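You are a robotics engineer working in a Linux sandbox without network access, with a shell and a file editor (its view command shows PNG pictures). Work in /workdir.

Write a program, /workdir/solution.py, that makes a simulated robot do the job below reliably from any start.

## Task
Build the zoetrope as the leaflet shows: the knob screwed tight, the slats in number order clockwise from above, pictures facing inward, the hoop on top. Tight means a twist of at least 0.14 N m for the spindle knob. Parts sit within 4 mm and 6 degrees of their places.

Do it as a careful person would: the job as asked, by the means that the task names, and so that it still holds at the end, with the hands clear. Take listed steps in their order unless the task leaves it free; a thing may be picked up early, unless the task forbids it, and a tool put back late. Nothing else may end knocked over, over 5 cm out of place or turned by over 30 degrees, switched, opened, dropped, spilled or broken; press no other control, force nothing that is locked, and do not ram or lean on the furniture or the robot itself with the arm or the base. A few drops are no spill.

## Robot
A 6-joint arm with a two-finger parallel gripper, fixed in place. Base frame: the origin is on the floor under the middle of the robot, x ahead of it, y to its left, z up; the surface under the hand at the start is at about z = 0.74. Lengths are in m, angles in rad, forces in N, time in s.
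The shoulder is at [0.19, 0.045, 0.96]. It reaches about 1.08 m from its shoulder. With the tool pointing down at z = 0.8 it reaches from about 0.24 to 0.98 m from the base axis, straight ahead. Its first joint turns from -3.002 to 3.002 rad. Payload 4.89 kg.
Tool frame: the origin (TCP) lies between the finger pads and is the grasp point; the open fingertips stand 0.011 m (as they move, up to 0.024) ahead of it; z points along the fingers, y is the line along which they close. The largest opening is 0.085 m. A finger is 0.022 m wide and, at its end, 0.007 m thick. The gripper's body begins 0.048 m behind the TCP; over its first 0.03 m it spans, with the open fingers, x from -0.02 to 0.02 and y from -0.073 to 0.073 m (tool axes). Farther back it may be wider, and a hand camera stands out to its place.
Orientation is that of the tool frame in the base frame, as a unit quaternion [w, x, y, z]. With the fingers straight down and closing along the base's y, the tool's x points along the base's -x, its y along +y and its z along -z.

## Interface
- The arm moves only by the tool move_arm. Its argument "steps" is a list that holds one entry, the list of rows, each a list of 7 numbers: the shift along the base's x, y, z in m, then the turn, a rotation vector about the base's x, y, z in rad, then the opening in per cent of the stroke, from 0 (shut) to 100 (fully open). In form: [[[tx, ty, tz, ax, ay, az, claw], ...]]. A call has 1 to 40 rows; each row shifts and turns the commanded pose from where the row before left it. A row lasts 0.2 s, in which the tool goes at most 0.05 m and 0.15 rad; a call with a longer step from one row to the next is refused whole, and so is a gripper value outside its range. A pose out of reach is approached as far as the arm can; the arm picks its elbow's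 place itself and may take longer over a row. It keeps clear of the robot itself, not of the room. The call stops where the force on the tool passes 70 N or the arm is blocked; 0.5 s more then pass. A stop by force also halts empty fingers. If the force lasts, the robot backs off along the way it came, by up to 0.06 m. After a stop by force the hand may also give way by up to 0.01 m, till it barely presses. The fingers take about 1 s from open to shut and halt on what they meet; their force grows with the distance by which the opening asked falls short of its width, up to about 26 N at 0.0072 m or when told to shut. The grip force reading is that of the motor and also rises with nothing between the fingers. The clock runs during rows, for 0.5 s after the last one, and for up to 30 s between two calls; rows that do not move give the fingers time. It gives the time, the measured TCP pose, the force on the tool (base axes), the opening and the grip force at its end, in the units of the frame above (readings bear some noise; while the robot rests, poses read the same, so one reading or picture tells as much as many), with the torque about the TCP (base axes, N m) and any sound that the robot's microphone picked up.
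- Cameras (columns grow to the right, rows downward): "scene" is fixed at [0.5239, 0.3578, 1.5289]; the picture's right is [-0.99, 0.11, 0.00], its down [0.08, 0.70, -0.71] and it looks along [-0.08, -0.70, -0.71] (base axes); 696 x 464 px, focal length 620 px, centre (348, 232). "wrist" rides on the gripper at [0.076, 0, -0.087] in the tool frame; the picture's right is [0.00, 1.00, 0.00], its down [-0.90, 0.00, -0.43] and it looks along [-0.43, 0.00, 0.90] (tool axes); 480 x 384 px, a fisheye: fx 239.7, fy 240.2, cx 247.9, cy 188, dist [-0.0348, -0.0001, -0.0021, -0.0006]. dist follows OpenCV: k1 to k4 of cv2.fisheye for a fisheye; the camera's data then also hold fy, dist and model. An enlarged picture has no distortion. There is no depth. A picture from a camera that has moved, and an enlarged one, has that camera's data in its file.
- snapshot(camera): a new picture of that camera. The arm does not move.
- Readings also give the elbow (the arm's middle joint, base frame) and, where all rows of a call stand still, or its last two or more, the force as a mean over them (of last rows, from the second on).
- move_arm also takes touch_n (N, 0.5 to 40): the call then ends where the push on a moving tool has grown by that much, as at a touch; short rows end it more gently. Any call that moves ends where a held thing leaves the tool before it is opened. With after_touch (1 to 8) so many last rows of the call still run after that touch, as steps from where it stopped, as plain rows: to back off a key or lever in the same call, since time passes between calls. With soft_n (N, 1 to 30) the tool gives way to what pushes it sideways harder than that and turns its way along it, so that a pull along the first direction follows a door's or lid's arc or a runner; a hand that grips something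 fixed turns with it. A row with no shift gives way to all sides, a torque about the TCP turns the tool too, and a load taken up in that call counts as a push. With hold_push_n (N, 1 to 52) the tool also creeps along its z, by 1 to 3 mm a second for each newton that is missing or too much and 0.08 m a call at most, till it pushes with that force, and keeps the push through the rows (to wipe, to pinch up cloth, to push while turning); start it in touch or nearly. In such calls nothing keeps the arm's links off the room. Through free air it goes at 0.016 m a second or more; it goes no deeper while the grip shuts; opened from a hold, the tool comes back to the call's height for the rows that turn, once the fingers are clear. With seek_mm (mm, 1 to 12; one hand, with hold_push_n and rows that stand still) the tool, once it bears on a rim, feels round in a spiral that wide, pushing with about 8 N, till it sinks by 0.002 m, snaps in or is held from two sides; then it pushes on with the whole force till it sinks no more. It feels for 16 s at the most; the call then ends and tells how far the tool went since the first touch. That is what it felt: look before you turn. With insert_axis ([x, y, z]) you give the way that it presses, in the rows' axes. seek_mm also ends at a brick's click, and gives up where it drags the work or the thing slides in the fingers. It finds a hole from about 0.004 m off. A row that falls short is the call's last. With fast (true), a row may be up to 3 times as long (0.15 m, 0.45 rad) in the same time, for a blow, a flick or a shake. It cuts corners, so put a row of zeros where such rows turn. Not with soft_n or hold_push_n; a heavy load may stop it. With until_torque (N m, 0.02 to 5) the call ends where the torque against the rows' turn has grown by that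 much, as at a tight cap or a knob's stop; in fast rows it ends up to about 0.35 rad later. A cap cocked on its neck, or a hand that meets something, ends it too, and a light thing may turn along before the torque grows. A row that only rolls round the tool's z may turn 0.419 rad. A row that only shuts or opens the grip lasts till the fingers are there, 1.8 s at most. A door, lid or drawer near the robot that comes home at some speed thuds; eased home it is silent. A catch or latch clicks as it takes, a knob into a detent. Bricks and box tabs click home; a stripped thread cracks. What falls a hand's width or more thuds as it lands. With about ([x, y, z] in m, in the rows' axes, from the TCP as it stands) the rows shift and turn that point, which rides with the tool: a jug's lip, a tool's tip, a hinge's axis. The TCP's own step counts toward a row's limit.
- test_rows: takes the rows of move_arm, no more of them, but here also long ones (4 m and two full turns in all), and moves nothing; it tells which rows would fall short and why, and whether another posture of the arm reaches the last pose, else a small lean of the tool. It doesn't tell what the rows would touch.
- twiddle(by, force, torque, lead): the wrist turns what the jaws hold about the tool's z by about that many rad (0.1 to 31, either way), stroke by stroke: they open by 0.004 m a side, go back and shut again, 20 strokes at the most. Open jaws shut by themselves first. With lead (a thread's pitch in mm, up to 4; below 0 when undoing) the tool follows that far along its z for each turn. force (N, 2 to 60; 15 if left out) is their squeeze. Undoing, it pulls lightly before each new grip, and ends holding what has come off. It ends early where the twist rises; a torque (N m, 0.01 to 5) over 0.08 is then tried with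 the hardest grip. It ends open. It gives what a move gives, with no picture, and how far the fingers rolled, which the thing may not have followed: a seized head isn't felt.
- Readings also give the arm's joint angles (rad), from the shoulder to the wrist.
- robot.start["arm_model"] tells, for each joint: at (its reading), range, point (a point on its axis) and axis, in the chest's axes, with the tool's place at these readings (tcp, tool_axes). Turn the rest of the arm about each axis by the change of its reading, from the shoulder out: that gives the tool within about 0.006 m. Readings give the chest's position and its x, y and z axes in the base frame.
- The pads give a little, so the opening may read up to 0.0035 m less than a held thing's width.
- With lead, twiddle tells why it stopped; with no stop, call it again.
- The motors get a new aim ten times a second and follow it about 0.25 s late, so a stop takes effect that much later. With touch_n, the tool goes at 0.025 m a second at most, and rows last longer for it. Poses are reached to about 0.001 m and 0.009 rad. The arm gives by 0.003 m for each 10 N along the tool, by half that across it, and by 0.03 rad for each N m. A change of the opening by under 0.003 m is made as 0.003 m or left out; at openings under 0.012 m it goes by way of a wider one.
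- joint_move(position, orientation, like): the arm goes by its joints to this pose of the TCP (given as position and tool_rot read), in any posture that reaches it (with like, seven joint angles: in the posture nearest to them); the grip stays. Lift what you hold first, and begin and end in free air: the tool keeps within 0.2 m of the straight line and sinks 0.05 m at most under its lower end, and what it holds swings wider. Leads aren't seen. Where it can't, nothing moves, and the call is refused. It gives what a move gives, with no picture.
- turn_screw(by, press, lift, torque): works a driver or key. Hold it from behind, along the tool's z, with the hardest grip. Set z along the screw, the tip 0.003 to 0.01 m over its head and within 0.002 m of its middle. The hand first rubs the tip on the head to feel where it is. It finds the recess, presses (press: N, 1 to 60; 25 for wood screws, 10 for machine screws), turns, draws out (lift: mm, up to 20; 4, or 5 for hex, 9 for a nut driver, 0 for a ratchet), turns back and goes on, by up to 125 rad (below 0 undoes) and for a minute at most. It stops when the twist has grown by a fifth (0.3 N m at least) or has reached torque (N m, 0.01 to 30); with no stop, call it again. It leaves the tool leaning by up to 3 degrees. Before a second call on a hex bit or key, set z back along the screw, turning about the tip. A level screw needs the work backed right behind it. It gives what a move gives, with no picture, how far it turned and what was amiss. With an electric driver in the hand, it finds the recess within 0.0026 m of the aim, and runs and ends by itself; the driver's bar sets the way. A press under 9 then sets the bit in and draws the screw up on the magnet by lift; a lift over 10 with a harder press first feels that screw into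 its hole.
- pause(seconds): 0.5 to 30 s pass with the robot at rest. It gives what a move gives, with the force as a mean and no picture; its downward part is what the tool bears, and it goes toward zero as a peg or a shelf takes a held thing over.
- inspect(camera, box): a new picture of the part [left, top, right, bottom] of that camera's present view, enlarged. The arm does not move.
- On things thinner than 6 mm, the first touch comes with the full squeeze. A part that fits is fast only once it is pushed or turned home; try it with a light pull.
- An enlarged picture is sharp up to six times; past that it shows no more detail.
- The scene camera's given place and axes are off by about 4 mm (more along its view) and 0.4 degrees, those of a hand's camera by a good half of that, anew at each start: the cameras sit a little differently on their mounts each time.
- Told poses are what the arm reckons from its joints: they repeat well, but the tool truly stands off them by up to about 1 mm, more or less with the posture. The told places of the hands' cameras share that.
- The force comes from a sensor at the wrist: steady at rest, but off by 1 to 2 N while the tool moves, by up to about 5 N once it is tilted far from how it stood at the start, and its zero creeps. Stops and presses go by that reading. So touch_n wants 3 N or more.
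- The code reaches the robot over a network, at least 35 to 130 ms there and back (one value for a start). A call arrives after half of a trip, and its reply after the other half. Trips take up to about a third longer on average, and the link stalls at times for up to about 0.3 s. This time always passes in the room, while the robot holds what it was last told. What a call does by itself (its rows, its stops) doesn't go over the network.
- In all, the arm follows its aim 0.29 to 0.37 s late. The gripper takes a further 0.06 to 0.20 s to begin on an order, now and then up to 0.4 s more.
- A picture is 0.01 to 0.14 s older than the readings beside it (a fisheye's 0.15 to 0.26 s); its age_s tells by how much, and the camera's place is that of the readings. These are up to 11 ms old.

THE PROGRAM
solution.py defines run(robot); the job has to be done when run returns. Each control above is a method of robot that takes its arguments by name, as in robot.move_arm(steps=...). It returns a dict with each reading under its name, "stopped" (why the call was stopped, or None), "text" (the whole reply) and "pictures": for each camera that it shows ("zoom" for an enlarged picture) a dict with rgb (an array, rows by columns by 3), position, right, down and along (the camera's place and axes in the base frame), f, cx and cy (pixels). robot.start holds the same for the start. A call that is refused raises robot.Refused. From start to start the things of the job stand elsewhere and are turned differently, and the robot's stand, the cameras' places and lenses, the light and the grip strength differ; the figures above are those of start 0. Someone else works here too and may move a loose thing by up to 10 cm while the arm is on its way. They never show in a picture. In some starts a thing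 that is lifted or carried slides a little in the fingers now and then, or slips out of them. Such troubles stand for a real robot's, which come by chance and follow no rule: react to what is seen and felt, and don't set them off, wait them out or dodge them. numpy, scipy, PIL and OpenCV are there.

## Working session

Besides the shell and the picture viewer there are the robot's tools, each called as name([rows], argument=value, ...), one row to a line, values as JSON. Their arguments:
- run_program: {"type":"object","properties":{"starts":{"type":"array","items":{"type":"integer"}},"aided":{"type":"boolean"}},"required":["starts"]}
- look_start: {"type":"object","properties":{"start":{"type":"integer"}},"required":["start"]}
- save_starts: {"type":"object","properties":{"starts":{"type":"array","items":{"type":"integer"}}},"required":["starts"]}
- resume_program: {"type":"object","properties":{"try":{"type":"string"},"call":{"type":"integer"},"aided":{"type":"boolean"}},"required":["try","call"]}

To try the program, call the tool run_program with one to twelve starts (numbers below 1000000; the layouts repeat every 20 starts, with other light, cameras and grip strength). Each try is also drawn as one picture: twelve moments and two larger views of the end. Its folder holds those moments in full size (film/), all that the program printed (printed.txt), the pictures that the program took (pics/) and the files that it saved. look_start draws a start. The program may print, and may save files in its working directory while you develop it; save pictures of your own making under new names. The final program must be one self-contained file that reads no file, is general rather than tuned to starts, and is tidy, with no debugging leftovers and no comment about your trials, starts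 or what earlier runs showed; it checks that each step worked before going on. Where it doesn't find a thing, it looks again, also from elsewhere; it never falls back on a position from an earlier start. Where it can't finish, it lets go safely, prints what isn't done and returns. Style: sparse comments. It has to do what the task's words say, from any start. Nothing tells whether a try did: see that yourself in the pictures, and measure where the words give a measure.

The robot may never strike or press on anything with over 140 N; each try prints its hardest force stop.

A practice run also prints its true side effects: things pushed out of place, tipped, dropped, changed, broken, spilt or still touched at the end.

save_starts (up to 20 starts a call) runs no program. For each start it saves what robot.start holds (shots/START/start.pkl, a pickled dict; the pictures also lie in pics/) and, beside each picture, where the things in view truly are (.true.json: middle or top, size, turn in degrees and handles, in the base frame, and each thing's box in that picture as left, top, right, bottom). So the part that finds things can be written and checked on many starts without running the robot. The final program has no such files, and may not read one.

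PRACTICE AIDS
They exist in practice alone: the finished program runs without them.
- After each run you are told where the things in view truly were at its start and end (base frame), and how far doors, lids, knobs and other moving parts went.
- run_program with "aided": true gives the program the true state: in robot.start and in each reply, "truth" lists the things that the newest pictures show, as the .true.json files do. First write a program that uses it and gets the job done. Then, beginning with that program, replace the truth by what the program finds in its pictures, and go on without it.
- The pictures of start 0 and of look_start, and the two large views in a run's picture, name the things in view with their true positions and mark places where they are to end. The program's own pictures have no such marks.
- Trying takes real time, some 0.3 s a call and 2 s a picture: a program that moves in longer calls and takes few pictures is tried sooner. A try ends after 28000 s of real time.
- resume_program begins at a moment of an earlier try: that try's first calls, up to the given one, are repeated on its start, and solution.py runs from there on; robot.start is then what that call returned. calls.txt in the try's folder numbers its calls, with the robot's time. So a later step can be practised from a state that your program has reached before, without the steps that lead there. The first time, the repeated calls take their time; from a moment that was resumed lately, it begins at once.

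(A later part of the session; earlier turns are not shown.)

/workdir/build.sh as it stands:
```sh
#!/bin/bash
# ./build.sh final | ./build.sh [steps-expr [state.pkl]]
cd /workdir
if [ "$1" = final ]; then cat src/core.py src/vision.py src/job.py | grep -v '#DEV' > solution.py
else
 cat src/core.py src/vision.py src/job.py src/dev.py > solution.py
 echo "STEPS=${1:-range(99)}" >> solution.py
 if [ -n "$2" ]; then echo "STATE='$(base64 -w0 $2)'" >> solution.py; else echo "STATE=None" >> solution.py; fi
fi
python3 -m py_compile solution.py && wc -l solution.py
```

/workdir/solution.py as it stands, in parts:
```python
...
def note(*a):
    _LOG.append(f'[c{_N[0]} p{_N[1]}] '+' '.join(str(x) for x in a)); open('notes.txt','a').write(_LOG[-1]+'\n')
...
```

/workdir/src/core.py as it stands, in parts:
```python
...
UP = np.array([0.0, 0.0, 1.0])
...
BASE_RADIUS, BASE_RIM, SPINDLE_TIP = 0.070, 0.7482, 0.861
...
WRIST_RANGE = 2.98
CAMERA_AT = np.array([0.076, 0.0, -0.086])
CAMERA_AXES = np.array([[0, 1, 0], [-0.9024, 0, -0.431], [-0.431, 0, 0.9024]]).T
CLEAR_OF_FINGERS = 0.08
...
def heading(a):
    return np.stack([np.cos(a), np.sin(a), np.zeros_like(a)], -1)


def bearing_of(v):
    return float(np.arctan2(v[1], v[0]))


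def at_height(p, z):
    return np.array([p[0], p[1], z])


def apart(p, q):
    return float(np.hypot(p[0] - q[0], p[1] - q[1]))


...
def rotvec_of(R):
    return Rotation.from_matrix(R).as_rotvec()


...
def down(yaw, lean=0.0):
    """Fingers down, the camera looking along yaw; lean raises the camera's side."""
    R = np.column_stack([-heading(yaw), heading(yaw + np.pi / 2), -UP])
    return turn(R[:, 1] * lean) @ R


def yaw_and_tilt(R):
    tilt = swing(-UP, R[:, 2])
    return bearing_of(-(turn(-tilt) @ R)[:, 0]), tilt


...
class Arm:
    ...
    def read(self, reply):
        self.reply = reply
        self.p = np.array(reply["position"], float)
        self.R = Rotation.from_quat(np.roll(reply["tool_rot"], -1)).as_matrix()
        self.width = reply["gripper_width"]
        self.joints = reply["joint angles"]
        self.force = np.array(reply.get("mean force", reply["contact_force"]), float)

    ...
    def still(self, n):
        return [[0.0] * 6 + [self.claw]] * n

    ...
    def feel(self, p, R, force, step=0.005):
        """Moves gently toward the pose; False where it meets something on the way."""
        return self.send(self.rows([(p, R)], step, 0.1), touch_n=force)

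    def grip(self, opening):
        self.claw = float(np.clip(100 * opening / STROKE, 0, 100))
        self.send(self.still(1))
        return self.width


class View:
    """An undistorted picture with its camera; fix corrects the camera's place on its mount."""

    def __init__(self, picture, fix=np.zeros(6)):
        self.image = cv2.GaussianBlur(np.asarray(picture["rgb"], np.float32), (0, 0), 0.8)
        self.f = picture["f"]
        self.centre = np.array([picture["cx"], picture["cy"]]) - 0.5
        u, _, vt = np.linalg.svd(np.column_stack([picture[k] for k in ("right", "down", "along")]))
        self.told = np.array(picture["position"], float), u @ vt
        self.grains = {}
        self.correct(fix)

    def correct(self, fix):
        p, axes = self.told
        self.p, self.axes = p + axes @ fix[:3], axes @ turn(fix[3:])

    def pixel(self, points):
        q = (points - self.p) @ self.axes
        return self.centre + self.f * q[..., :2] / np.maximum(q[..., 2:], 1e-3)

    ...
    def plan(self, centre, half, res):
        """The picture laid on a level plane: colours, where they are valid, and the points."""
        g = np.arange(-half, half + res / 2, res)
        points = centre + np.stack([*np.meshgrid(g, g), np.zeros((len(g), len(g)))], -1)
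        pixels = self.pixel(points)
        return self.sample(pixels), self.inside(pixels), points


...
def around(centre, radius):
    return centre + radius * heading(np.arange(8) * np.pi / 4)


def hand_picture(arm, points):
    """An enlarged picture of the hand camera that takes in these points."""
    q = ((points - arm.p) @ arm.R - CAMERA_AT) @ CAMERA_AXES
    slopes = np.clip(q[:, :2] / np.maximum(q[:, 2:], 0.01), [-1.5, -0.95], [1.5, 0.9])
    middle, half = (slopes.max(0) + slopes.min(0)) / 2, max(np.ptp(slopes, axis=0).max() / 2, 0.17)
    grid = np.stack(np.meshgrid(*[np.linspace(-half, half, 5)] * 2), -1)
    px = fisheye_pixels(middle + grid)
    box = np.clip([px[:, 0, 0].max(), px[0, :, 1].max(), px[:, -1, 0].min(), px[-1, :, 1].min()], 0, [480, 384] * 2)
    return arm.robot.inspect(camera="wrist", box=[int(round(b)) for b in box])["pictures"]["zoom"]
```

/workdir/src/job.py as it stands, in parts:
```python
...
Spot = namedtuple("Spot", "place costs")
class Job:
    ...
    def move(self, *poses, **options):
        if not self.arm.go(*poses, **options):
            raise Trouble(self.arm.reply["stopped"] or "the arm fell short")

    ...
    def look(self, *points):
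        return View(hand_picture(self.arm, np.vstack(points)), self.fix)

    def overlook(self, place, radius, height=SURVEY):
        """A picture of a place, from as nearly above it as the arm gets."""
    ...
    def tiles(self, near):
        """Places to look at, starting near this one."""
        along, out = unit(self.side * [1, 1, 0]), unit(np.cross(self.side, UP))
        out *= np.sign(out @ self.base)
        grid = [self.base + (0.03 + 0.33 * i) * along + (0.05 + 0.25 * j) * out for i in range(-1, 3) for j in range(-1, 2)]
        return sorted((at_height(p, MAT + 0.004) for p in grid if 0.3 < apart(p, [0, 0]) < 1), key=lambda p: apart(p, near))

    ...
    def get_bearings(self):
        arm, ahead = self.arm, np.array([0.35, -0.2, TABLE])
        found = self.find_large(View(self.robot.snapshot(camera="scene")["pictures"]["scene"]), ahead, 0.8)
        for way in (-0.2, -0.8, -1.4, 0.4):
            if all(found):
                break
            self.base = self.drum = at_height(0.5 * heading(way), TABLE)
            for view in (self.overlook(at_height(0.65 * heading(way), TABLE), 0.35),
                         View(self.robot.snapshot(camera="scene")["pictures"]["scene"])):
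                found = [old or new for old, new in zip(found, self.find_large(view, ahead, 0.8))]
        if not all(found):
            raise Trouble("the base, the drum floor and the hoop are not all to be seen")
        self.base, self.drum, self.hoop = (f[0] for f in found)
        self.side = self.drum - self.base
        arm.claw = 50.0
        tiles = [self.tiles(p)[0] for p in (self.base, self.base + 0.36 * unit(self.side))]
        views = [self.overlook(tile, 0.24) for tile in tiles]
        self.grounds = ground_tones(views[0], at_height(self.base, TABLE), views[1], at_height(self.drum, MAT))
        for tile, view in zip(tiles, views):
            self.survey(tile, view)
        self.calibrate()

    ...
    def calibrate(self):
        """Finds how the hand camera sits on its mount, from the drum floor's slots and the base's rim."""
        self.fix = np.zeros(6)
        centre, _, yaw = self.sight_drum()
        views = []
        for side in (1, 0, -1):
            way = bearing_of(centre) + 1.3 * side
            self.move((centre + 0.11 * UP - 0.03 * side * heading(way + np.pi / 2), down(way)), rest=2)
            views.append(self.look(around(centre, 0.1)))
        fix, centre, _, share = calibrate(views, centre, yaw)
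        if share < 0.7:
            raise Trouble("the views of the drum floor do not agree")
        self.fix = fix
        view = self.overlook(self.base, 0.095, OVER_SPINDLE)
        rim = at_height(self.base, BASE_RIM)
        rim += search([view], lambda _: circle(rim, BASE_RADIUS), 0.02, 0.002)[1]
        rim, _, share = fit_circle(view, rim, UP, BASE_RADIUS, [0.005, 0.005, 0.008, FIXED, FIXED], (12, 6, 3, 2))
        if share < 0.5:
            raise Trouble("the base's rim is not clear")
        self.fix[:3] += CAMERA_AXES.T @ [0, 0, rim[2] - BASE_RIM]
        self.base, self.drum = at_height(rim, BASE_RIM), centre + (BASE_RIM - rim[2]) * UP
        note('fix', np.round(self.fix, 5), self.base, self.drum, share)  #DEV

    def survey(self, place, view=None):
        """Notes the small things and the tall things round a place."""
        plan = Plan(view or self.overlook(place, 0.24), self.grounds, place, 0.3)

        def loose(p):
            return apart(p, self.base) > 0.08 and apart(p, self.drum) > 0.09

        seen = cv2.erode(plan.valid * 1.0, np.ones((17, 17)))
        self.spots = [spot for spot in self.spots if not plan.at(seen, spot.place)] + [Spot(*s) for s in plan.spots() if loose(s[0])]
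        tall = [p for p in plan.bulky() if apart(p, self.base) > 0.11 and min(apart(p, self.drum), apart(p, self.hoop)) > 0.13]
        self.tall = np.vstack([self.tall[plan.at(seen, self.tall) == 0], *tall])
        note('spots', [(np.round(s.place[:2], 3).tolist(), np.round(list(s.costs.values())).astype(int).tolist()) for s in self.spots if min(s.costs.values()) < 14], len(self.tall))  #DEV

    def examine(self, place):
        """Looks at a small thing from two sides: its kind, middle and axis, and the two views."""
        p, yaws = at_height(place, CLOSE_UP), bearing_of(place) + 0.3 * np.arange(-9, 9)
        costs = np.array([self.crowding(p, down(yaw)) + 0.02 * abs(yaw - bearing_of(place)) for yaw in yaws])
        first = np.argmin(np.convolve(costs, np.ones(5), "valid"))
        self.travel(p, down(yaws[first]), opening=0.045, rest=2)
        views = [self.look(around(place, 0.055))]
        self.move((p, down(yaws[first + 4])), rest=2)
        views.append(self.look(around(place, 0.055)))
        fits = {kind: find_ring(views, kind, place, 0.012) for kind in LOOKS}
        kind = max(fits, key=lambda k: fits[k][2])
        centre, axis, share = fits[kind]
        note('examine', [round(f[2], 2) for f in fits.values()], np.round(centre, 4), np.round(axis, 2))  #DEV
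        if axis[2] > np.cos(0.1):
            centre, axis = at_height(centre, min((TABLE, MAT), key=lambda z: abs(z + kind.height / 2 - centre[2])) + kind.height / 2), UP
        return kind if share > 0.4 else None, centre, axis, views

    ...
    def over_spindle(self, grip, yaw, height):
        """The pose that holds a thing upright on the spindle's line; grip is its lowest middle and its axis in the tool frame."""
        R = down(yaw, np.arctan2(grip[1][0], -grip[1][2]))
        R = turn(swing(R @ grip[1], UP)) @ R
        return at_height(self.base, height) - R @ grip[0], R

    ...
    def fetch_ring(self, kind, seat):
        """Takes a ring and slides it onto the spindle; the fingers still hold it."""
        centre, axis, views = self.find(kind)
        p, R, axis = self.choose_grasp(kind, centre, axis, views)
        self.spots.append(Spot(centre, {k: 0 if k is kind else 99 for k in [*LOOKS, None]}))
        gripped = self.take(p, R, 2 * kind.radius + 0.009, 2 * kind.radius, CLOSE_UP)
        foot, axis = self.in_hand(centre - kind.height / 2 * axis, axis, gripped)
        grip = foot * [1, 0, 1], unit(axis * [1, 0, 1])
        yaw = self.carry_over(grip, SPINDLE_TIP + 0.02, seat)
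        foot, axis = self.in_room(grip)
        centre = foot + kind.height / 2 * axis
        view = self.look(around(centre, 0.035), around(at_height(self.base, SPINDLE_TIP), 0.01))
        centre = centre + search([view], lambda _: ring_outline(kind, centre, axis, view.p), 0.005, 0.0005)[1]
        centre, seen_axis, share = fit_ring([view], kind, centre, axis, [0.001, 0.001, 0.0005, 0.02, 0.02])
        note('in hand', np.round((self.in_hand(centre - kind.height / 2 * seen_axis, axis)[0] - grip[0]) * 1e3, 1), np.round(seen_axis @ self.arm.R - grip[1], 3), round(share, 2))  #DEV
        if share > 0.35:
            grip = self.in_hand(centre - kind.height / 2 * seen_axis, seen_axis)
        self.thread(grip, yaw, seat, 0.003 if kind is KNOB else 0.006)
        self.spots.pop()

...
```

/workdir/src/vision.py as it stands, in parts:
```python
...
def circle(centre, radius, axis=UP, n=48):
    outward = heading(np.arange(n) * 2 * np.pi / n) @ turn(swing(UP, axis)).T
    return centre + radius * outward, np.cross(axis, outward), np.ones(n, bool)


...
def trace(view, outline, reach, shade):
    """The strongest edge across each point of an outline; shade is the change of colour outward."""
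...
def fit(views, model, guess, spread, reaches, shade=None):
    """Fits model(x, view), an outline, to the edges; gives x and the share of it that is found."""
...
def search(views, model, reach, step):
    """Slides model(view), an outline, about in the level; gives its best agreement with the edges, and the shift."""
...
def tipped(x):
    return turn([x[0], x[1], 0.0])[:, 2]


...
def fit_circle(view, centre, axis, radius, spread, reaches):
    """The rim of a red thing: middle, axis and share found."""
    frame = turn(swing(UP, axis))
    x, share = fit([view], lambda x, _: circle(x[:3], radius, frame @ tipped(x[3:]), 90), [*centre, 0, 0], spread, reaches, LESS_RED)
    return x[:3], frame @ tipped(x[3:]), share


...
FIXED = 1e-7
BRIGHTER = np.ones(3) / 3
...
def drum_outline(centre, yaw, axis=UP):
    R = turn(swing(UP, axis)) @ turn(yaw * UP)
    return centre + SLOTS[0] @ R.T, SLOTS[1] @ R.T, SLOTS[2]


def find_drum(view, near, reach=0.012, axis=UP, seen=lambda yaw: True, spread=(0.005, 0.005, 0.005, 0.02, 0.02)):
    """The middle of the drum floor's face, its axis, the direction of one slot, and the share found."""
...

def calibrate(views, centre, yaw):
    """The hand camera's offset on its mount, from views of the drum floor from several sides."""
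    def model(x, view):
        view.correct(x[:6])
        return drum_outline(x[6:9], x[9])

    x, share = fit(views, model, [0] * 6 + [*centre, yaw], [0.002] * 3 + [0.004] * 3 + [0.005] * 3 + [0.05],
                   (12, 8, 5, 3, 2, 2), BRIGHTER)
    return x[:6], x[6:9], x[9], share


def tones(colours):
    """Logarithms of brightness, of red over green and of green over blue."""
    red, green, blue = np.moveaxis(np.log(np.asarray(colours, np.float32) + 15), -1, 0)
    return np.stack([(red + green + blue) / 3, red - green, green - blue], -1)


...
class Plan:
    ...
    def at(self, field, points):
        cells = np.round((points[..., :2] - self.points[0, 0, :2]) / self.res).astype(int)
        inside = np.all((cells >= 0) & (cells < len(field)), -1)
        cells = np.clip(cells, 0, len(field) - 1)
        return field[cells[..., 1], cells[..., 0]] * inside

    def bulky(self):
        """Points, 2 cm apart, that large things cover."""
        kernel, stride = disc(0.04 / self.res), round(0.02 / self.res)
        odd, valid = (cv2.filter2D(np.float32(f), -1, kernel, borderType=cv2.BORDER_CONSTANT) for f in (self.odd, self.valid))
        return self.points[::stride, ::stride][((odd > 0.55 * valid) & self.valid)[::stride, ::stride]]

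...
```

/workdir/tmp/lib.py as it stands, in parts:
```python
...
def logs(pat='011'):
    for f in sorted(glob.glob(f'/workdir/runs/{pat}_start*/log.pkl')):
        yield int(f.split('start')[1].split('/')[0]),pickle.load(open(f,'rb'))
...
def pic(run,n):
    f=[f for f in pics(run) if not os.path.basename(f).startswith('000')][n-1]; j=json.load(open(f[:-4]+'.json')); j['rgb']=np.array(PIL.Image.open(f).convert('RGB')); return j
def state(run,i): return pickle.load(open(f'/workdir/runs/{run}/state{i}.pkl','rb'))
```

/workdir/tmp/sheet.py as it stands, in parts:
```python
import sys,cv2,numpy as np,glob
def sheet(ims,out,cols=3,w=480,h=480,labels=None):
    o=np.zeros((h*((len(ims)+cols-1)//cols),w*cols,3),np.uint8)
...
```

View /workdir/tmp/a.png

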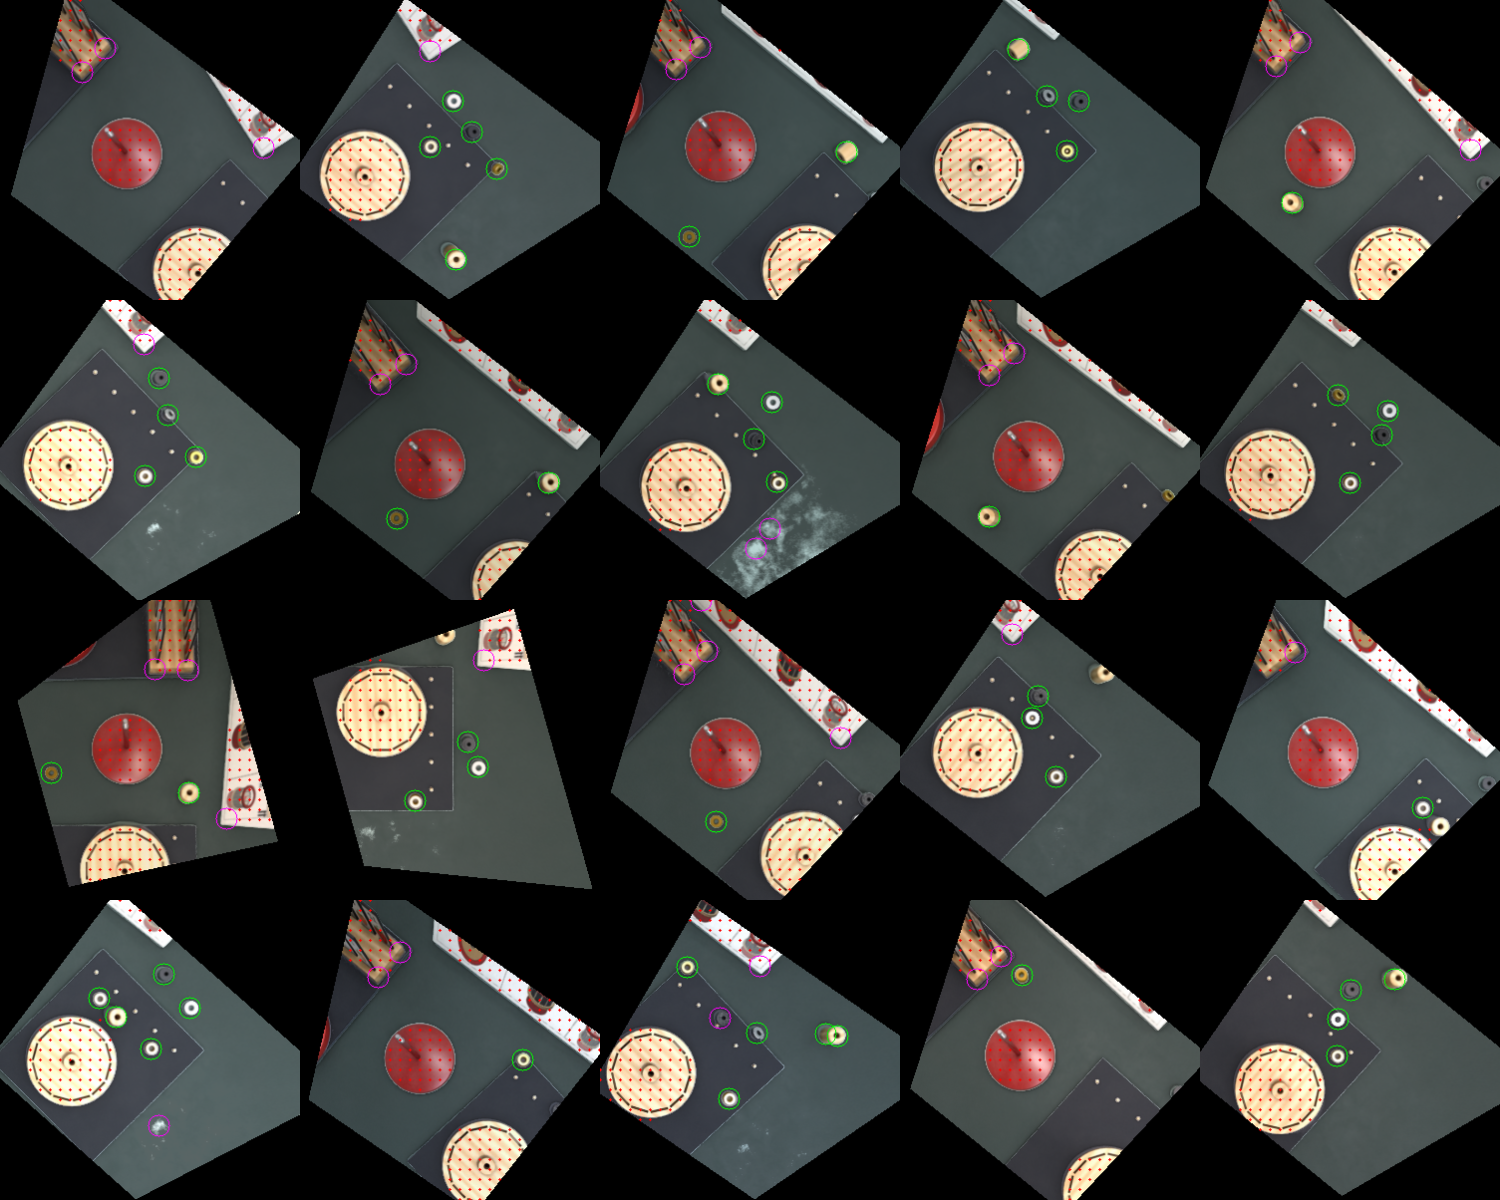

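```bash
cd /workdir && cat > tmp/u6.py <<'E'
from lib import *
r='015_start0'; S=state(r,1)
D=np.array([0.5487,-0.1718,0.766])
def cal(ns,tilt,sp):
    V=[View(pic(r,n)) for n in ns]
    def model(x,view):
        view.correct(x[:6]); return drum_outline(x[6:9],x[9],tipped(x[10:]))
    x,sh=fit(V,model,[0]*6+[*D,0.26,0,0],[sp[0]]*3+[sp[1]]*3+[0.005,0.005,FIXED,0.05]+[tilt]*2,(12,8,5,3,2,2,2),BRIGHTER)
    res=np.concatenate([(lambda t,o:((v.pixel(o[0])-t[0])*t[1]).sum(1)[t[3]])(trace(v,model(x,v),2,BRIGHTER),model(x,v)) for v in V])
    print(ns,tilt,x[:6]*1e3,x[6:8],x[10:]*1e3,round(sh,2),'rms',np.round(res.std(),3))
    fix=x[:6]
    o=[]
    for n in (8,11,12,15,16,30,33,34):
        v=View(pic(r,n),fix); c=np.array([0.4042,-0.4092,0.861])
        b,_,s1=fit_circle(v,at_height(c,BASE_RIM),UP,0.07,[.005,.005,FIXED,FIXED,FIXED],(8,4,2,2)) if n==8 else (c,0,0)
        if n==8: o.append(('rim',np.round((b-c)[:2]*1e3,1).tolist()))
        if n in(8,12,16,34):
            t=c+search([v],lambda _:circle(c,0.003,n=24),0.003,0.00025)[1]
            x2,s2=fit([v],lambda x,_:circle(at_height(x,0.861),0.003,n=24),t[:2],[.002]*2,(3,2,2)); o.append((n,np.round((x2-c[:2])*1e3,1).tolist(),round(s2,1)))
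    print('   ',o)
    v=View(pic(r,37),fix); ax=v.told[1]@CAMERA_AXES.T; p=v.told[0]-ax@CAMERA_AT
    c,a,y,s=find_drum(v,p+0.024*ax[:,2],0.006); print('    drum in hand',(c-p)@ax*1e3,a@ax,s)
for ns in([5,6,7],[4,5,6,7],[3,4,5,6,7]):
    for tilt in(FIXED,0.005): cal(ns,tilt,(0.002,0.004))
sheet([pic(r,n)['rgb'][...,::-1] for n in (8,11,12,15,16,30,34,37)],'tmp/a.png',4,380,380)
E
python3 tmp/u6.py
```

```text
[5, 6, 7] 1e-07 [ 0.0815  3.262  -1.73    0.0311 -1.6352 -5.6317] [ 0.5487 -0.1718] [0. 0.] 0.92 rms 0.291
    [('rim', [-0.0, 0.0]), (8, [-0.2, 0.3], 1.0), (12, [-0.3, 0.6], 1.0), (16, [-0.1, 0.4], 1.0), (34, [-0.2, 0.7], 1.0)]
    drum in hand [ 1.1263  0.2823 24.6969] [ 0.0035  0.0002 -1.    ] 0.8101851851851852
[5, 6, 7] 0.005 [-0.1653  3.3384 -1.7343  0.3473 -0.536  -6.0041] [ 0.5487 -0.1718] [ 1.6718 -0.0756] 0.92 rms 0.283
    [('rim', [0.0, 0.1]), (8, [-0.2, 0.2], 1.0), (12, [-0.3, 0.5], 1.0), (16, [-0.1, 0.3], 1.0), (34, [-0.3, 0.7], 1.0)]
    drum in hand [ 1.0962  0.1911 24.6839] [ 0.0032 -0.0006 -1.    ] 0.8101851851851852
[4, 5, 6, 7] 1e-07 [-0.2491  3.6794 -1.7341  2.0169 -0.0602 -7.4597] [ 0.5487 -0.1719] [0. 0.] 0.94 rms 0.318
    [('rim', [-0.1, 0.2]), (8, [-0.2, 0.2], 1.0), (12, [-0.2, 0.4], 1.0), (16, [-0.0, 0.2], 1.0), (34, [-0.2, 0.6], 1.0)]
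    drum in hand [ 0.979  0.193 24.657] [ 0.0015 -0.0004 -1.    ] 0.8101851851851852
[4, 5, 6, 7] 0.005 [-0.4944  3.8664 -1.7211  2.8154  1.011  -7.4727] [ 0.5487 -0.1719] [2.312  0.8933] 0.94 rms 0.306
    [('rim', [-0.1, 0.3]), (8, [-0.2, 0.1], 1.0), (12, [-0.3, 0.3], 1.0), (16, [-0.0, 0.1], 1.0), (34, [-0.2, 0.5], 1.0)]
    drum in hand [ 0.8951  0.0925 24.6453] [ 0.0006 -0.0013 -1.    ] 0.8101851851851852
[3, 4, 5, 6, 7] 1e-07 [-0.1653  3.8422 -1.7372  2.7365 -0.4281 -7.3763] [ 0.5487 -0.1719] [0. 0.] 0.95 rms 0.291
    [('rim', [-0.2, 0.2]), (8, [-0.2, 0.2], 1.0), (12, [-0.2, 0.4], 1.0), (16, [0.0, 0.2], 1.0), (34, [-0.1, 0.6], 1.0)]
    drum in hand [ 0.9148  0.2252 24.6363] [ 0.0007 -0.0001 -1.    ] 0.8101851851851852
[3, 4, 5, 6, 7] 0.005 [-0.348   3.9179 -1.7244  3.0439  0.4473 -8.381 ] [ 0.5487 -0.1719] [1.7116 1.2104] 0.95 rms 0.277
    [('rim', [-0.2, 0.2]), (8, [-0.2, 0.1], 1.0), (12, [-0.2, 0.4], 1.0), (16, [0.0, 0.1], 1.0), (34, [-0.1, 0.5], 1.0)]
    drum in hand [ 0.8787  0.1764 24.6368] [ 0.0005 -0.0005 -1.    ] 0.8101851851851852
```

View /workdir/tmp/a.png

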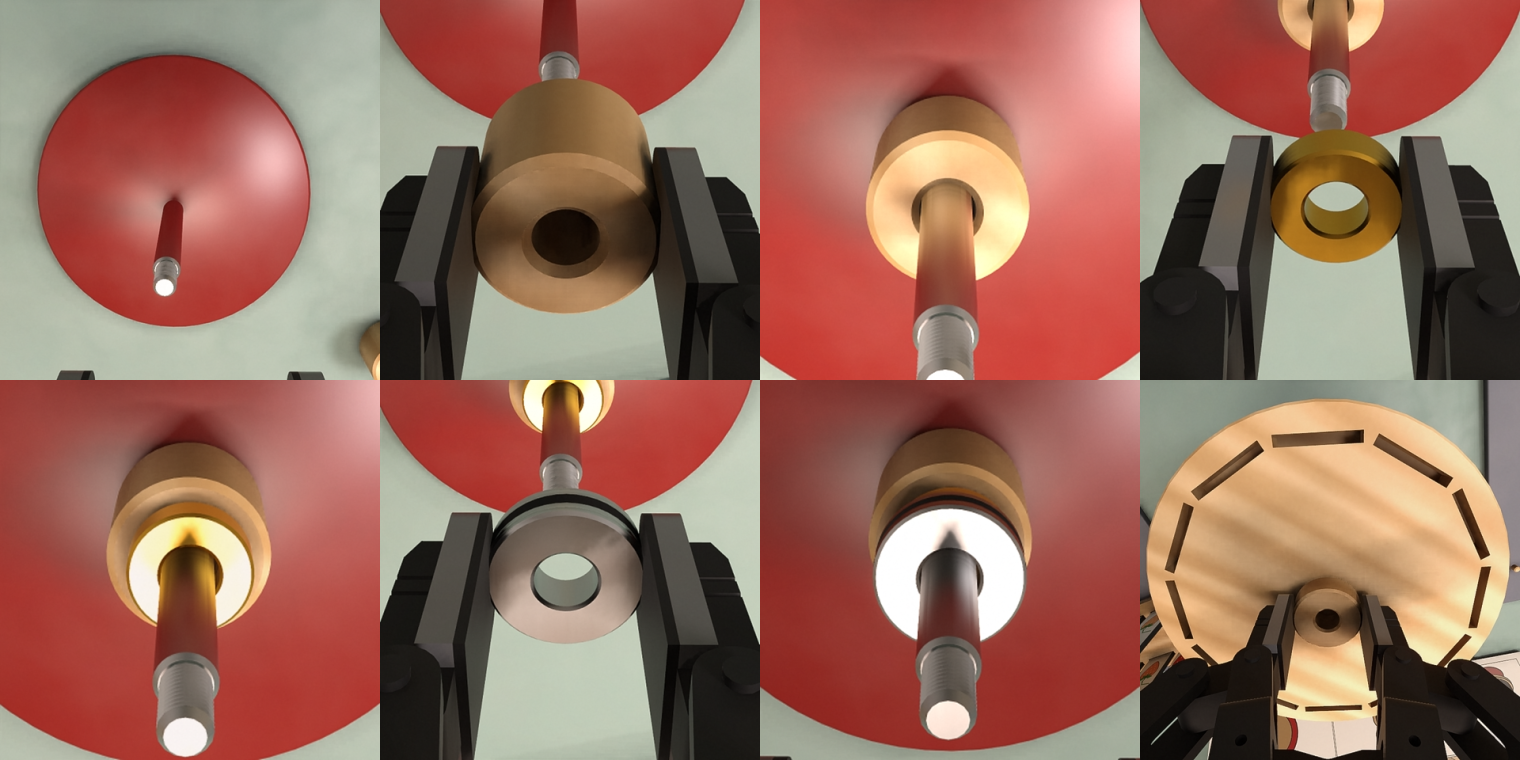

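```bash
cd /workdir && cat > tmp/u7.py <<'E'
from lib import *
for s,L in logs():
    q=np.array([(np.array(c['position'])-c['p'])@c['R'] for c in L['pics']])*1e3
    a=np.array([rotvec_of((c['R']@CAMERA_AXES).T@View(c).told[1]) for c in L['pics']])*1e3
    print(s,q.mean(0),q.std(0),a.mean(0),a.std(0))
for s in range(4):
    d=pickle.load(open(f'shots/{s}/start.pkl','rb')); c=d['pictures']['wrist']; R=Rotation.from_quat(np.roll(d['tool_rot'],-1)).as_matrix()
    print(s,(np.array(c['position'])-d['position'])@R*1e3,{k:c[k] for k in c if k not in('rgb','position','right','down','along')})
E
python3 tmp/u7.py
```

```text
22 [ 75.7233  -0.4828 -86.1367] [0.3732 0.3084 0.1751] [-0.0364 -1.168  -2.487 ] [1.0427 1.3587 0.9984]
24 [ 75.8356  -0.7895 -85.789 ] [0.55   0.4061 0.1394] [-0.0146  0.4219 -0.8802] [1.0063 0.9694 0.9334]
25 [ 75.7721   0.8302 -85.9978] [0.2511 0.1395 0.2388] [ 0.8712 -0.4686  0.9976] [0.6608 0.5534 0.7414]
26 [ 74.9899  -0.2539 -85.8038] [0.3856 0.4629 0.2321] [ 0.5383 -0.6577  1.3341] [1.2306 0.608  0.4945]
29 [ 75.0304   0.1439 -86.1383] [0.2754 0.2991 0.166 ] [1.7742 0.3182 0.6416] [0.9421 0.63   0.8313]
30 [ 75.8491   0.6192 -86.2063] [0.3756 0.2439 0.2475] [ 0.7553 -0.4791  1.0232] [0.7041 0.6705 0.6382]
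31 [ 74.858   -0.4861 -85.6976] [0.3878 0.3477 0.2342] [ 1.5789  0.5948 -0.7475] [0.8048 0.4623 0.8169]
33 [ 76.4176   0.4572 -85.6785] [0.3109 0.466  0.1268] [ 0.6365  0.386  -0.1402] [0.8186 0.7058 0.5089]
34 [ 75.3475   0.2838 -86.0741] [0.2738 0.3341 0.1503] [ 0.0205 -0.2717  0.1634] [0.4079 0.6069 0.3778]
37 [ 75.3566   0.7586 -85.8855] [0.3669 0.373  0.1248] [ 0.3761 -0.3774  1.1653] [0.7831 0.7224 1.0619]
38 [ 74.984   -0.0352 -86.2999] [0.1557 0.3138 0.2473] [ 1.5978 -0.3711 -0.0311] [0.2011 0.5661 0.705 ]
39 [ 75.5833  -0.4414 -86.1089] [0.2248 0.2582 0.1232] [ 0.0844 -0.4799 -0.5454] [1.1836 0.5602 0.7029]
0 [ 75.1   0.4 -85.8] {'f': 239.7, 'cx': 247.9, 'cy': 188.0, 'fy': 240.2, 'dist': array([-0.0348, -0.0001, -0.0021, -0.0006]), 'model': 'fisheye', 'age_s': 0.185}
1 [ 76.5  -0.3 -86.3] {'f': 239.7, 'cx': 247.9, 'cy': 188.0, 'fy': 240.2, 'dist': array([-0.0348, -0.0001, -0.0021, -0.0006]), 'model': 'fisheye', 'age_s': 0.211}
2 [ 74.7  -0.3 -85.6] {'f': 239.7, 'cx': 247.9, 'cy': 188.0, 'fy': 240.2, 'dist': array([-0.0348, -0.0001, -0.0021, -0.0006]), 'model': 'fisheye', 'age_s': 0.187}
3 [ 75.4728   0.8728 -86.3477] {'f': 239.7, 'cx': 247.9, 'cy': 188.0, 'fy': 240.2, 'dist': array([-0.0348, -0.0001, -0.0021, -0.0006]), 'model': 'fisheye', 'age_s': 0.183}
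```

```bash
cd /workdir && cat > tmp/u7.py <<'E'
from lib import *
for s,L in logs():
    C=L['pics']; R=[View(c).told[1]@CAMERA_AXES.T for c in C]
    A=np.vstack([np.hstack([r,np.eye(3)[:,:2]]) for r in R]); b=np.concatenate([np.array(c['position'])-c['p'] for c in C])*1e3
    x=np.linalg.lstsq(A,b,rcond=None)[0]; e=(b-A@x).reshape(-1,3)
    print(s,x.round(2),e.std(0).round(2))
    if s in(24,33):
        for c,r in zip(C,R): print('    ',c['tag'],((np.array(c['position'])-c['p']-r@CAMERA_AT)*1e3).round(2),round(yaw_and_tilt(r)[0],2),c['p'])
E
python3 tmp/u7.py
```

```text
22 [ 75.82   0.24 -86.14  -0.62  -0.69] [0.15 0.14 0.2 ]
24 [ 75.77   0.19 -85.79  -0.8   -0.78] [0.16 0.14 0.18]
     survey [-0.66 -0.96 -0.19] -0.89 [ 0.519  -0.4298  1.1497]
     survey [-0.64 -0.96 -0.07] -0.89 [ 0.519  -0.4298  1.1497]
     drum [-0.77 -1.14 -0.41] -2.19 [ 0.5315 -0.3223  0.8765]
     drum [-0.76 -0.53 -0.39] 0.41 [ 0.5186 -0.333   0.8759]
     drum [-0.3  -0.62 -0.24] -0.89 [ 0.5066 -0.3052  0.8759]
     part [-0.7  -0.91  0.35] -0.89 [ 0.5844 -0.5363  0.8395]
     part [-0.63 -0.51 -0.36] 0.41 [ 0.5843 -0.5363  0.84  ]
     part [-0.82 -0.87 -0.31] -0.89 [ 0.6821 -0.3362  0.8401]
     part [-0.47 -0.8  -0.13] -0.89 [ 0.6443 -0.4451  0.8398]
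     part [-0.56 -0.51 -0.31] 0.41 [ 0.6444 -0.445   0.84  ]
     part [-0.27 -0.91 -0.42] -0.89 [ 0.2688 -0.3679  0.8404]
     part [-0.44 -0.82 -0.15] -0.89 [ 0.7053 -0.4333  0.8395]
     base [-0.65 -1.1  -0.22] -0.89 [ 0.3376 -0.5235  0.9197]
     rackfar [-0.35 -0.58 -0.13] -0.89 [ 0.1084 -0.7567  1.0301]
     rack [-0.35 -0.57 -0.24] -0.89 [ 0.1084 -0.7567  1.0301]
25 [ 75.92   0.19 -85.93   0.08   0.59] [0.17 0.13 0.22]
26 [ 75.87  -0.13 -85.76   0.5   -0.91] [0.17 0.22 0.19]
29 [ 75.72  -0.05 -86.     0.56  -0.34] [0.14 0.13 0.16]
30 [ 75.76  -0.05 -86.15   0.39   0.6 ] [0.2  0.08 0.22]
31 [ 75.62   0.16 -85.58   0.52  -0.8 ] [0.18 0.15 0.23]
33 [ 75.82  -0.15 -85.63   0.11   1.03] [0.14 0.14 0.14]
     survey [ 0.22  0.81 -0.41] -0.89 [ 0.5779 -0.297   1.1502]
     survey [ 0.23  0.72 -0.41] -0.89 [ 0.5779 -0.297   1.1502]
     drum [-0.29  1.06 -0.52] -2.19 [ 0.5862 -0.2185  0.8762]
     drum [ 0.2   0.82 -0.26] 0.41 [ 0.5735 -0.2289  0.8763]
     drum [ 0.14  0.79 -0.58] -0.89 [ 0.5616 -0.2016  0.8763]
     part [-0.04  0.97 -0.12] -0.89 [ 0.81   -0.3558  0.8402]
     part [ 0.13  0.88 -0.22] -0.89 [ 0.717  -0.1525  0.8401]
     part [ 0.31  0.8  -0.15] -0.89 [ 0.6714 -0.2696  0.84  ]
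     part [ 0.08  0.62 -0.42] -0.89 [ 0.3821 -0.2719  0.8403]
     part [-0.13  0.65 -0.4 ] -0.89 [ 0.6804 -0.3111  0.8404]
     base [ 0.37  1.13 -0.53] -0.89 [ 0.3975 -0.3922  0.9207]
     rackfar [ 0.1   0.74 -0.43] -0.89 [ 0.186  -0.6223  1.0304]
     rack [ 0.08  0.73 -0.43] -0.89 [ 0.186  -0.6223  1.0304]
34 [ 75.96  -0.08 -86.07   0.74  -0.27] [0.13 0.08 0.14]
37 [ 75.78   0.01 -85.85   0.91   0.13] [0.16 0.13 0.12]
38 [ 75.9   -0.15 -86.17   0.84  -0.1 ] [0.04 0.16 0.25]
39 [ 75.82   0.1  -86.1   -0.34  -0.61] [0.17 0.11 0.11]
```

```bash
cd /workdir
python3 - <<'E'
p='/workdir/src/core.py'; s=open(p).read()
s=s.replace("CAMERA_AT = np.array([0.076, 0.0, -0.086])","CAMERA_AT = np.array([0.0758, 0.0, -0.0859])")
s=s.replace('''    return arm.robot.inspect(camera="wrist", box=[int(round(b)) for b in box])["pictures"]["zoom"]
''','''    picture = arm.robot.inspect(camera="wrist", box=[int(round(b)) for b in box])["pictures"]["zoom"]
    arm.R = camera_axes(picture) @ CAMERA_AXES.T
    note('pic', arm.p.tolist())  #DEV
    return dict(picture, position=arm.p + arm.R @ CAMERA_AT)
''')
s=s.replace('''        u, _, vt = np.linalg.svd(np.column_stack([picture[k] for k in ("right", "down", "along")]))
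        self.told = np.array(picture["position"], float), u @ vt
''','''        self.told = np.array(picture["position"], float), camera_axes(picture)
''')
s=s.replace('''class View:''','''def camera_axes(picture):
    u, _, vt = np.linalg.svd(np.column_stack([picture[k] for k in ("right", "down", "along")]))
    return u @ vt


class View:''')
s=s.replace("CAMERA_AXES = np.array([[0, 1, 0], [-0.9024, 0, -0.431], [-0.431, 0, 0.9024]]).T","CAMERA_AXES = np.array([[0, 1, 0], [-0.90236, 0, -0.43098], [-0.43098, 0, 0.90236]]).T")
s=s.replace('''    def grip(self, opening):''','''    def seek(self, force, width):
        """Presses down and feels round for the way on."""
        self.read(self.robot.move_arm(steps=[self.still(5)], hold_push_n=force, seek_mm=width, insert_axis=[0, 0, -1]))
        self.aim = self.p, self.aim[1]

    def grip(self, opening):''')
open(p,'w').write(s)
p='/workdir/src/vision.py'; s=open(p).read()
a=s.index('def calibrate'); b=s.index('def tones')
s=s[:a]+'''def calibrate(views, centre, yaw):
    """The hand camera's offset on its mount, from views of the drum floor from several sides."""
    def model(x, view):
        view.correct(x[:6])
        return drum_outline(x[6:9], x[9], tipped(x[10:]))

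    x, share = fit(views, model, [0] * 6 + [*centre, yaw, 0, 0], [0.002] * 3 + [0.004] * 3 + [0.005] * 3 + [0.05, 0.01, 0.01],
                   (12, 8, 5, 3, 2, 2), BRIGHTER)
    return x[:6], x[6:9], share


'''+s[b:]
open(p,'w').write(s)
p='/workdir/src/job.py'; s=open(p).read()
s=s.replace('''        views = []
        for side in (1, 0, -1):
            way = bearing_of(centre) + 1.3 * side
            self.move((centre + 0.11 * UP - 0.03 * side * heading(way + np.pi / 2), down(way)), rest=2)
            views.append(self.look(around(centre, 0.1)))
        fix, centre, _, share = calibrate(views, centre, yaw)
''','''        views = []
        for side, height in ((0, 0.25), (1, 0.11), (0, 0.08), (-1, 0.11)):
            way = bearing_of(centre) + 1.3 * side
            self.move((centre + height * UP - 0.03 * side * heading(way + np.pi / 2), down(way)), rest=2)
            views.append(self.look(around(centre, 0.1)))
        fix, centre, share = calibrate(views, centre, yaw)
''')
s=s.replace('''        self.base, self.drum = at_height(rim, BASE_RIM), centre + (BASE_RIM - rim[2]) * UP
''','''        self.drum = centre + (BASE_RIM - rim[2]) * UP
        view.correct(self.fix)
        tip = at_height(rim, SPINDLE_TIP)
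        tip += search([view], lambda _: circle(tip, 0.003, n=24), 0.001, 0.00025)[1]
        self.base = at_height((rim + tip) / 2, BASE_RIM)
        note('tip - rim', np.round((tip - rim)[:2] * 1e3, 2))  #DEV
''')
s=s.replace('''        def loose(p):
            return apart(p, self.base) > 0.08 and apart(p, self.drum) > 0.09

        seen = cv2.erode(plan.valid * 1.0, np.ones((17, 17)))
        self.spots = [spot for spot in self.spots if not plan.at(seen, spot.place)] + [Spot(*s) for s in plan.spots() if loose(s[0])]
        tall = [p for p in plan.bulky() if apart(p, self.base) > 0.11 and min(apart(p, self.drum), apart(p, self.hoop)) > 0.13]
        self.tall = np.vstack([self.tall[plan.at(seen, self.tall) == 0], *tall])
''','''        seen = cv2.erode(plan.valid * 1.0, np.ones((17, 17)))
        tall = [p for p in plan.bulky() if apart(p, self.base) > 0.11 and min(apart(p, self.drum), apart(p, self.hoop)) > 0.13]
        self.tall = np.vstack([self.tall[plan.at(seen, self.tall) == 0], *tall])
        spots = [Spot(p, costs) for p, costs in plan.spots() if min(costs.values()) < 16 and apart(p, self.base) > 0.08
                 and apart(p, self.drum) > 0.09 and all(apart(p, point) > 0.025 for point in tall)]
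        self.spots = [spot for spot in self.spots if not plan.at(seen, spot.place)] + spots
''')
s=s.replace("(0.05 + 0.25 * j) * out","(0.07 + 0.25 * j) * out").replace("self.overlook(tile, 0.24)","self.overlook(tile, 0.26)").replace("self.overlook(place, 0.24)","self.overlook(place, 0.26)").replace("self.grounds, place, 0.3)","self.grounds, place, 0.34)")
s=s.replace("[0.001, 0.001, 0.0005, 0.02, 0.02])\n        note('in hand'","[0.001, 0.001, 0.00002, 0.01, 0.01])\n        note('in hand'")
s=s.replace("[round(f[2], 2) for f in fits.values()]","np.round([f[2] for f in fits.values()], 2)")
open(p,'w').write(s)
E
./build.sh 'range(2)' && cat >> solution.py <<'E'
def thread(self, grip, yaw, seat, slack):
    a=self.arm; p,R=self.over_spindle(grip,yaw,0.80)
    for off in ([0,0],[1.1,0],[0,-1.1],[-2.5,0],[1.5,2.5],[0,0]):
        o=np.array([*off,0])*1e-3
        self.move((self.over_spindle(grip,yaw,SPINDLE_TIP+0.005)[0]+o,R),step=0.01)
        ok=a.feel(p+o,R,5); note('feel',off,ok,np.round((a.p-p)*1e3,1),a.force)
        for i in range(3):
            if a.p[2]-p[2]<0.02: break
            t=a.reply['clock']; a.seek(8,4); note('seek',np.round((a.p-p)*1e3,1),a.force,round(a.reply['clock']-t,1),a.reply['stopped'],{k:v for k,v in a.reply.items() if k not in('text','stopped','pictures','position','elbow','joint angles','truth','chest position','chest axes','contact_force','tool_rot')})
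        self.move((at_height(a.aim[0],p[2]+0.066),R),step=0.01)
Job.thread=thread
E
```

```text
1329 solution.py
```

run_program(starts=[1], aided=true)

```text
start 1: the program ran to its end; ended at 237 s after 172 calls; force stops 0; side effects: none; picture: runs/016_start1/film.png
truly, at the start (base frame, m): wooden column middle [0.348, -0.243, 0.755], turned 8.0 degrees; brass collar middle [0.754, -0.174, 0.752], turned 43.0 degrees; ball bearing middle [0.689, -0.29, 0.752], turned -150.0 degrees; drum floor middle [0.61, -0.115, 0.762], turned 42.0 degrees; brass collar middle [0.548, -0.303, 0.752], turned -29.0 degrees; picture slat middle [0.284, -0.694, 0.793], turned -141.0 degrees; picture slat middle [0.284, -0.623, 0.793], turned -141.0 degrees; picture slat middle [0.214, -0.751, 0.793], turned -141.0 degrees; picture slat middle [0.145, -0.737, 0.793], turned -141.0 degrees; picture slat middle [0.214, -0.68, 0.793], turned -141.0 degrees; picture slat middle [0.249, -0.722, 0.793], turned -141.0 degrees; picture slat middle [0.318, -0.594, 0.793], turned -141.0 degrees; picture slat middle [0.319, -0.665, 0.793], turned -141.0 degrees; picture slat middle [0.179, -0.708, 0.793], turned -141.0 degrees; picture slat middle [0.18, -0.779, 0.793], turned -141.0 degrees; picture slat middle [0.249, -0.651, 0.793], turned -141.0 degrees
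truly, at the end (base frame, m): wooden column middle [0.401, -0.409, 0.773], turned 158.0 degrees; brass collar middle [0.754, -0.174, 0.752], turned 43.0 degrees; ball bearing middle [0.689, -0.29, 0.752], turned -150.0 degrees; drum floor middle [0.61, -0.115, 0.762], turned 42.0 degrees; brass collar middle [0.548, -0.303, 0.752], turned -29.0 degrees; picture slat middle [0.284, -0.694, 0.793], turned -141.0 degrees; picture slat middle [0.284, -0.623, 0.793], turned -141.0 degrees; picture slat middle [0.214, -0.751, 0.793], turned -141.0 degrees; picture slat middle [0.145, -0.737, 0.793], turned -141.0 degrees; picture slat middle [0.214, -0.68, 0.793], turned -141.0 degrees; picture slat middle [0.249, -0.722, 0.793], turned -141.0 degrees; picture slat middle [0.318, -0.594, 0.793], turned -141.0 degrees; picture slat middle [0.319, -0.665, 0.793], turned -141.0 degrees; picture slat middle [0.179, -0.708, 0.793], turned -141.0 degrees; picture slat middle [0.18, -0.779, 0.793], turned -141.0 degrees; picture slat middle [0.249, -0.651, 0.793], turned -141.0 degrees
The zoetrope is built.
```

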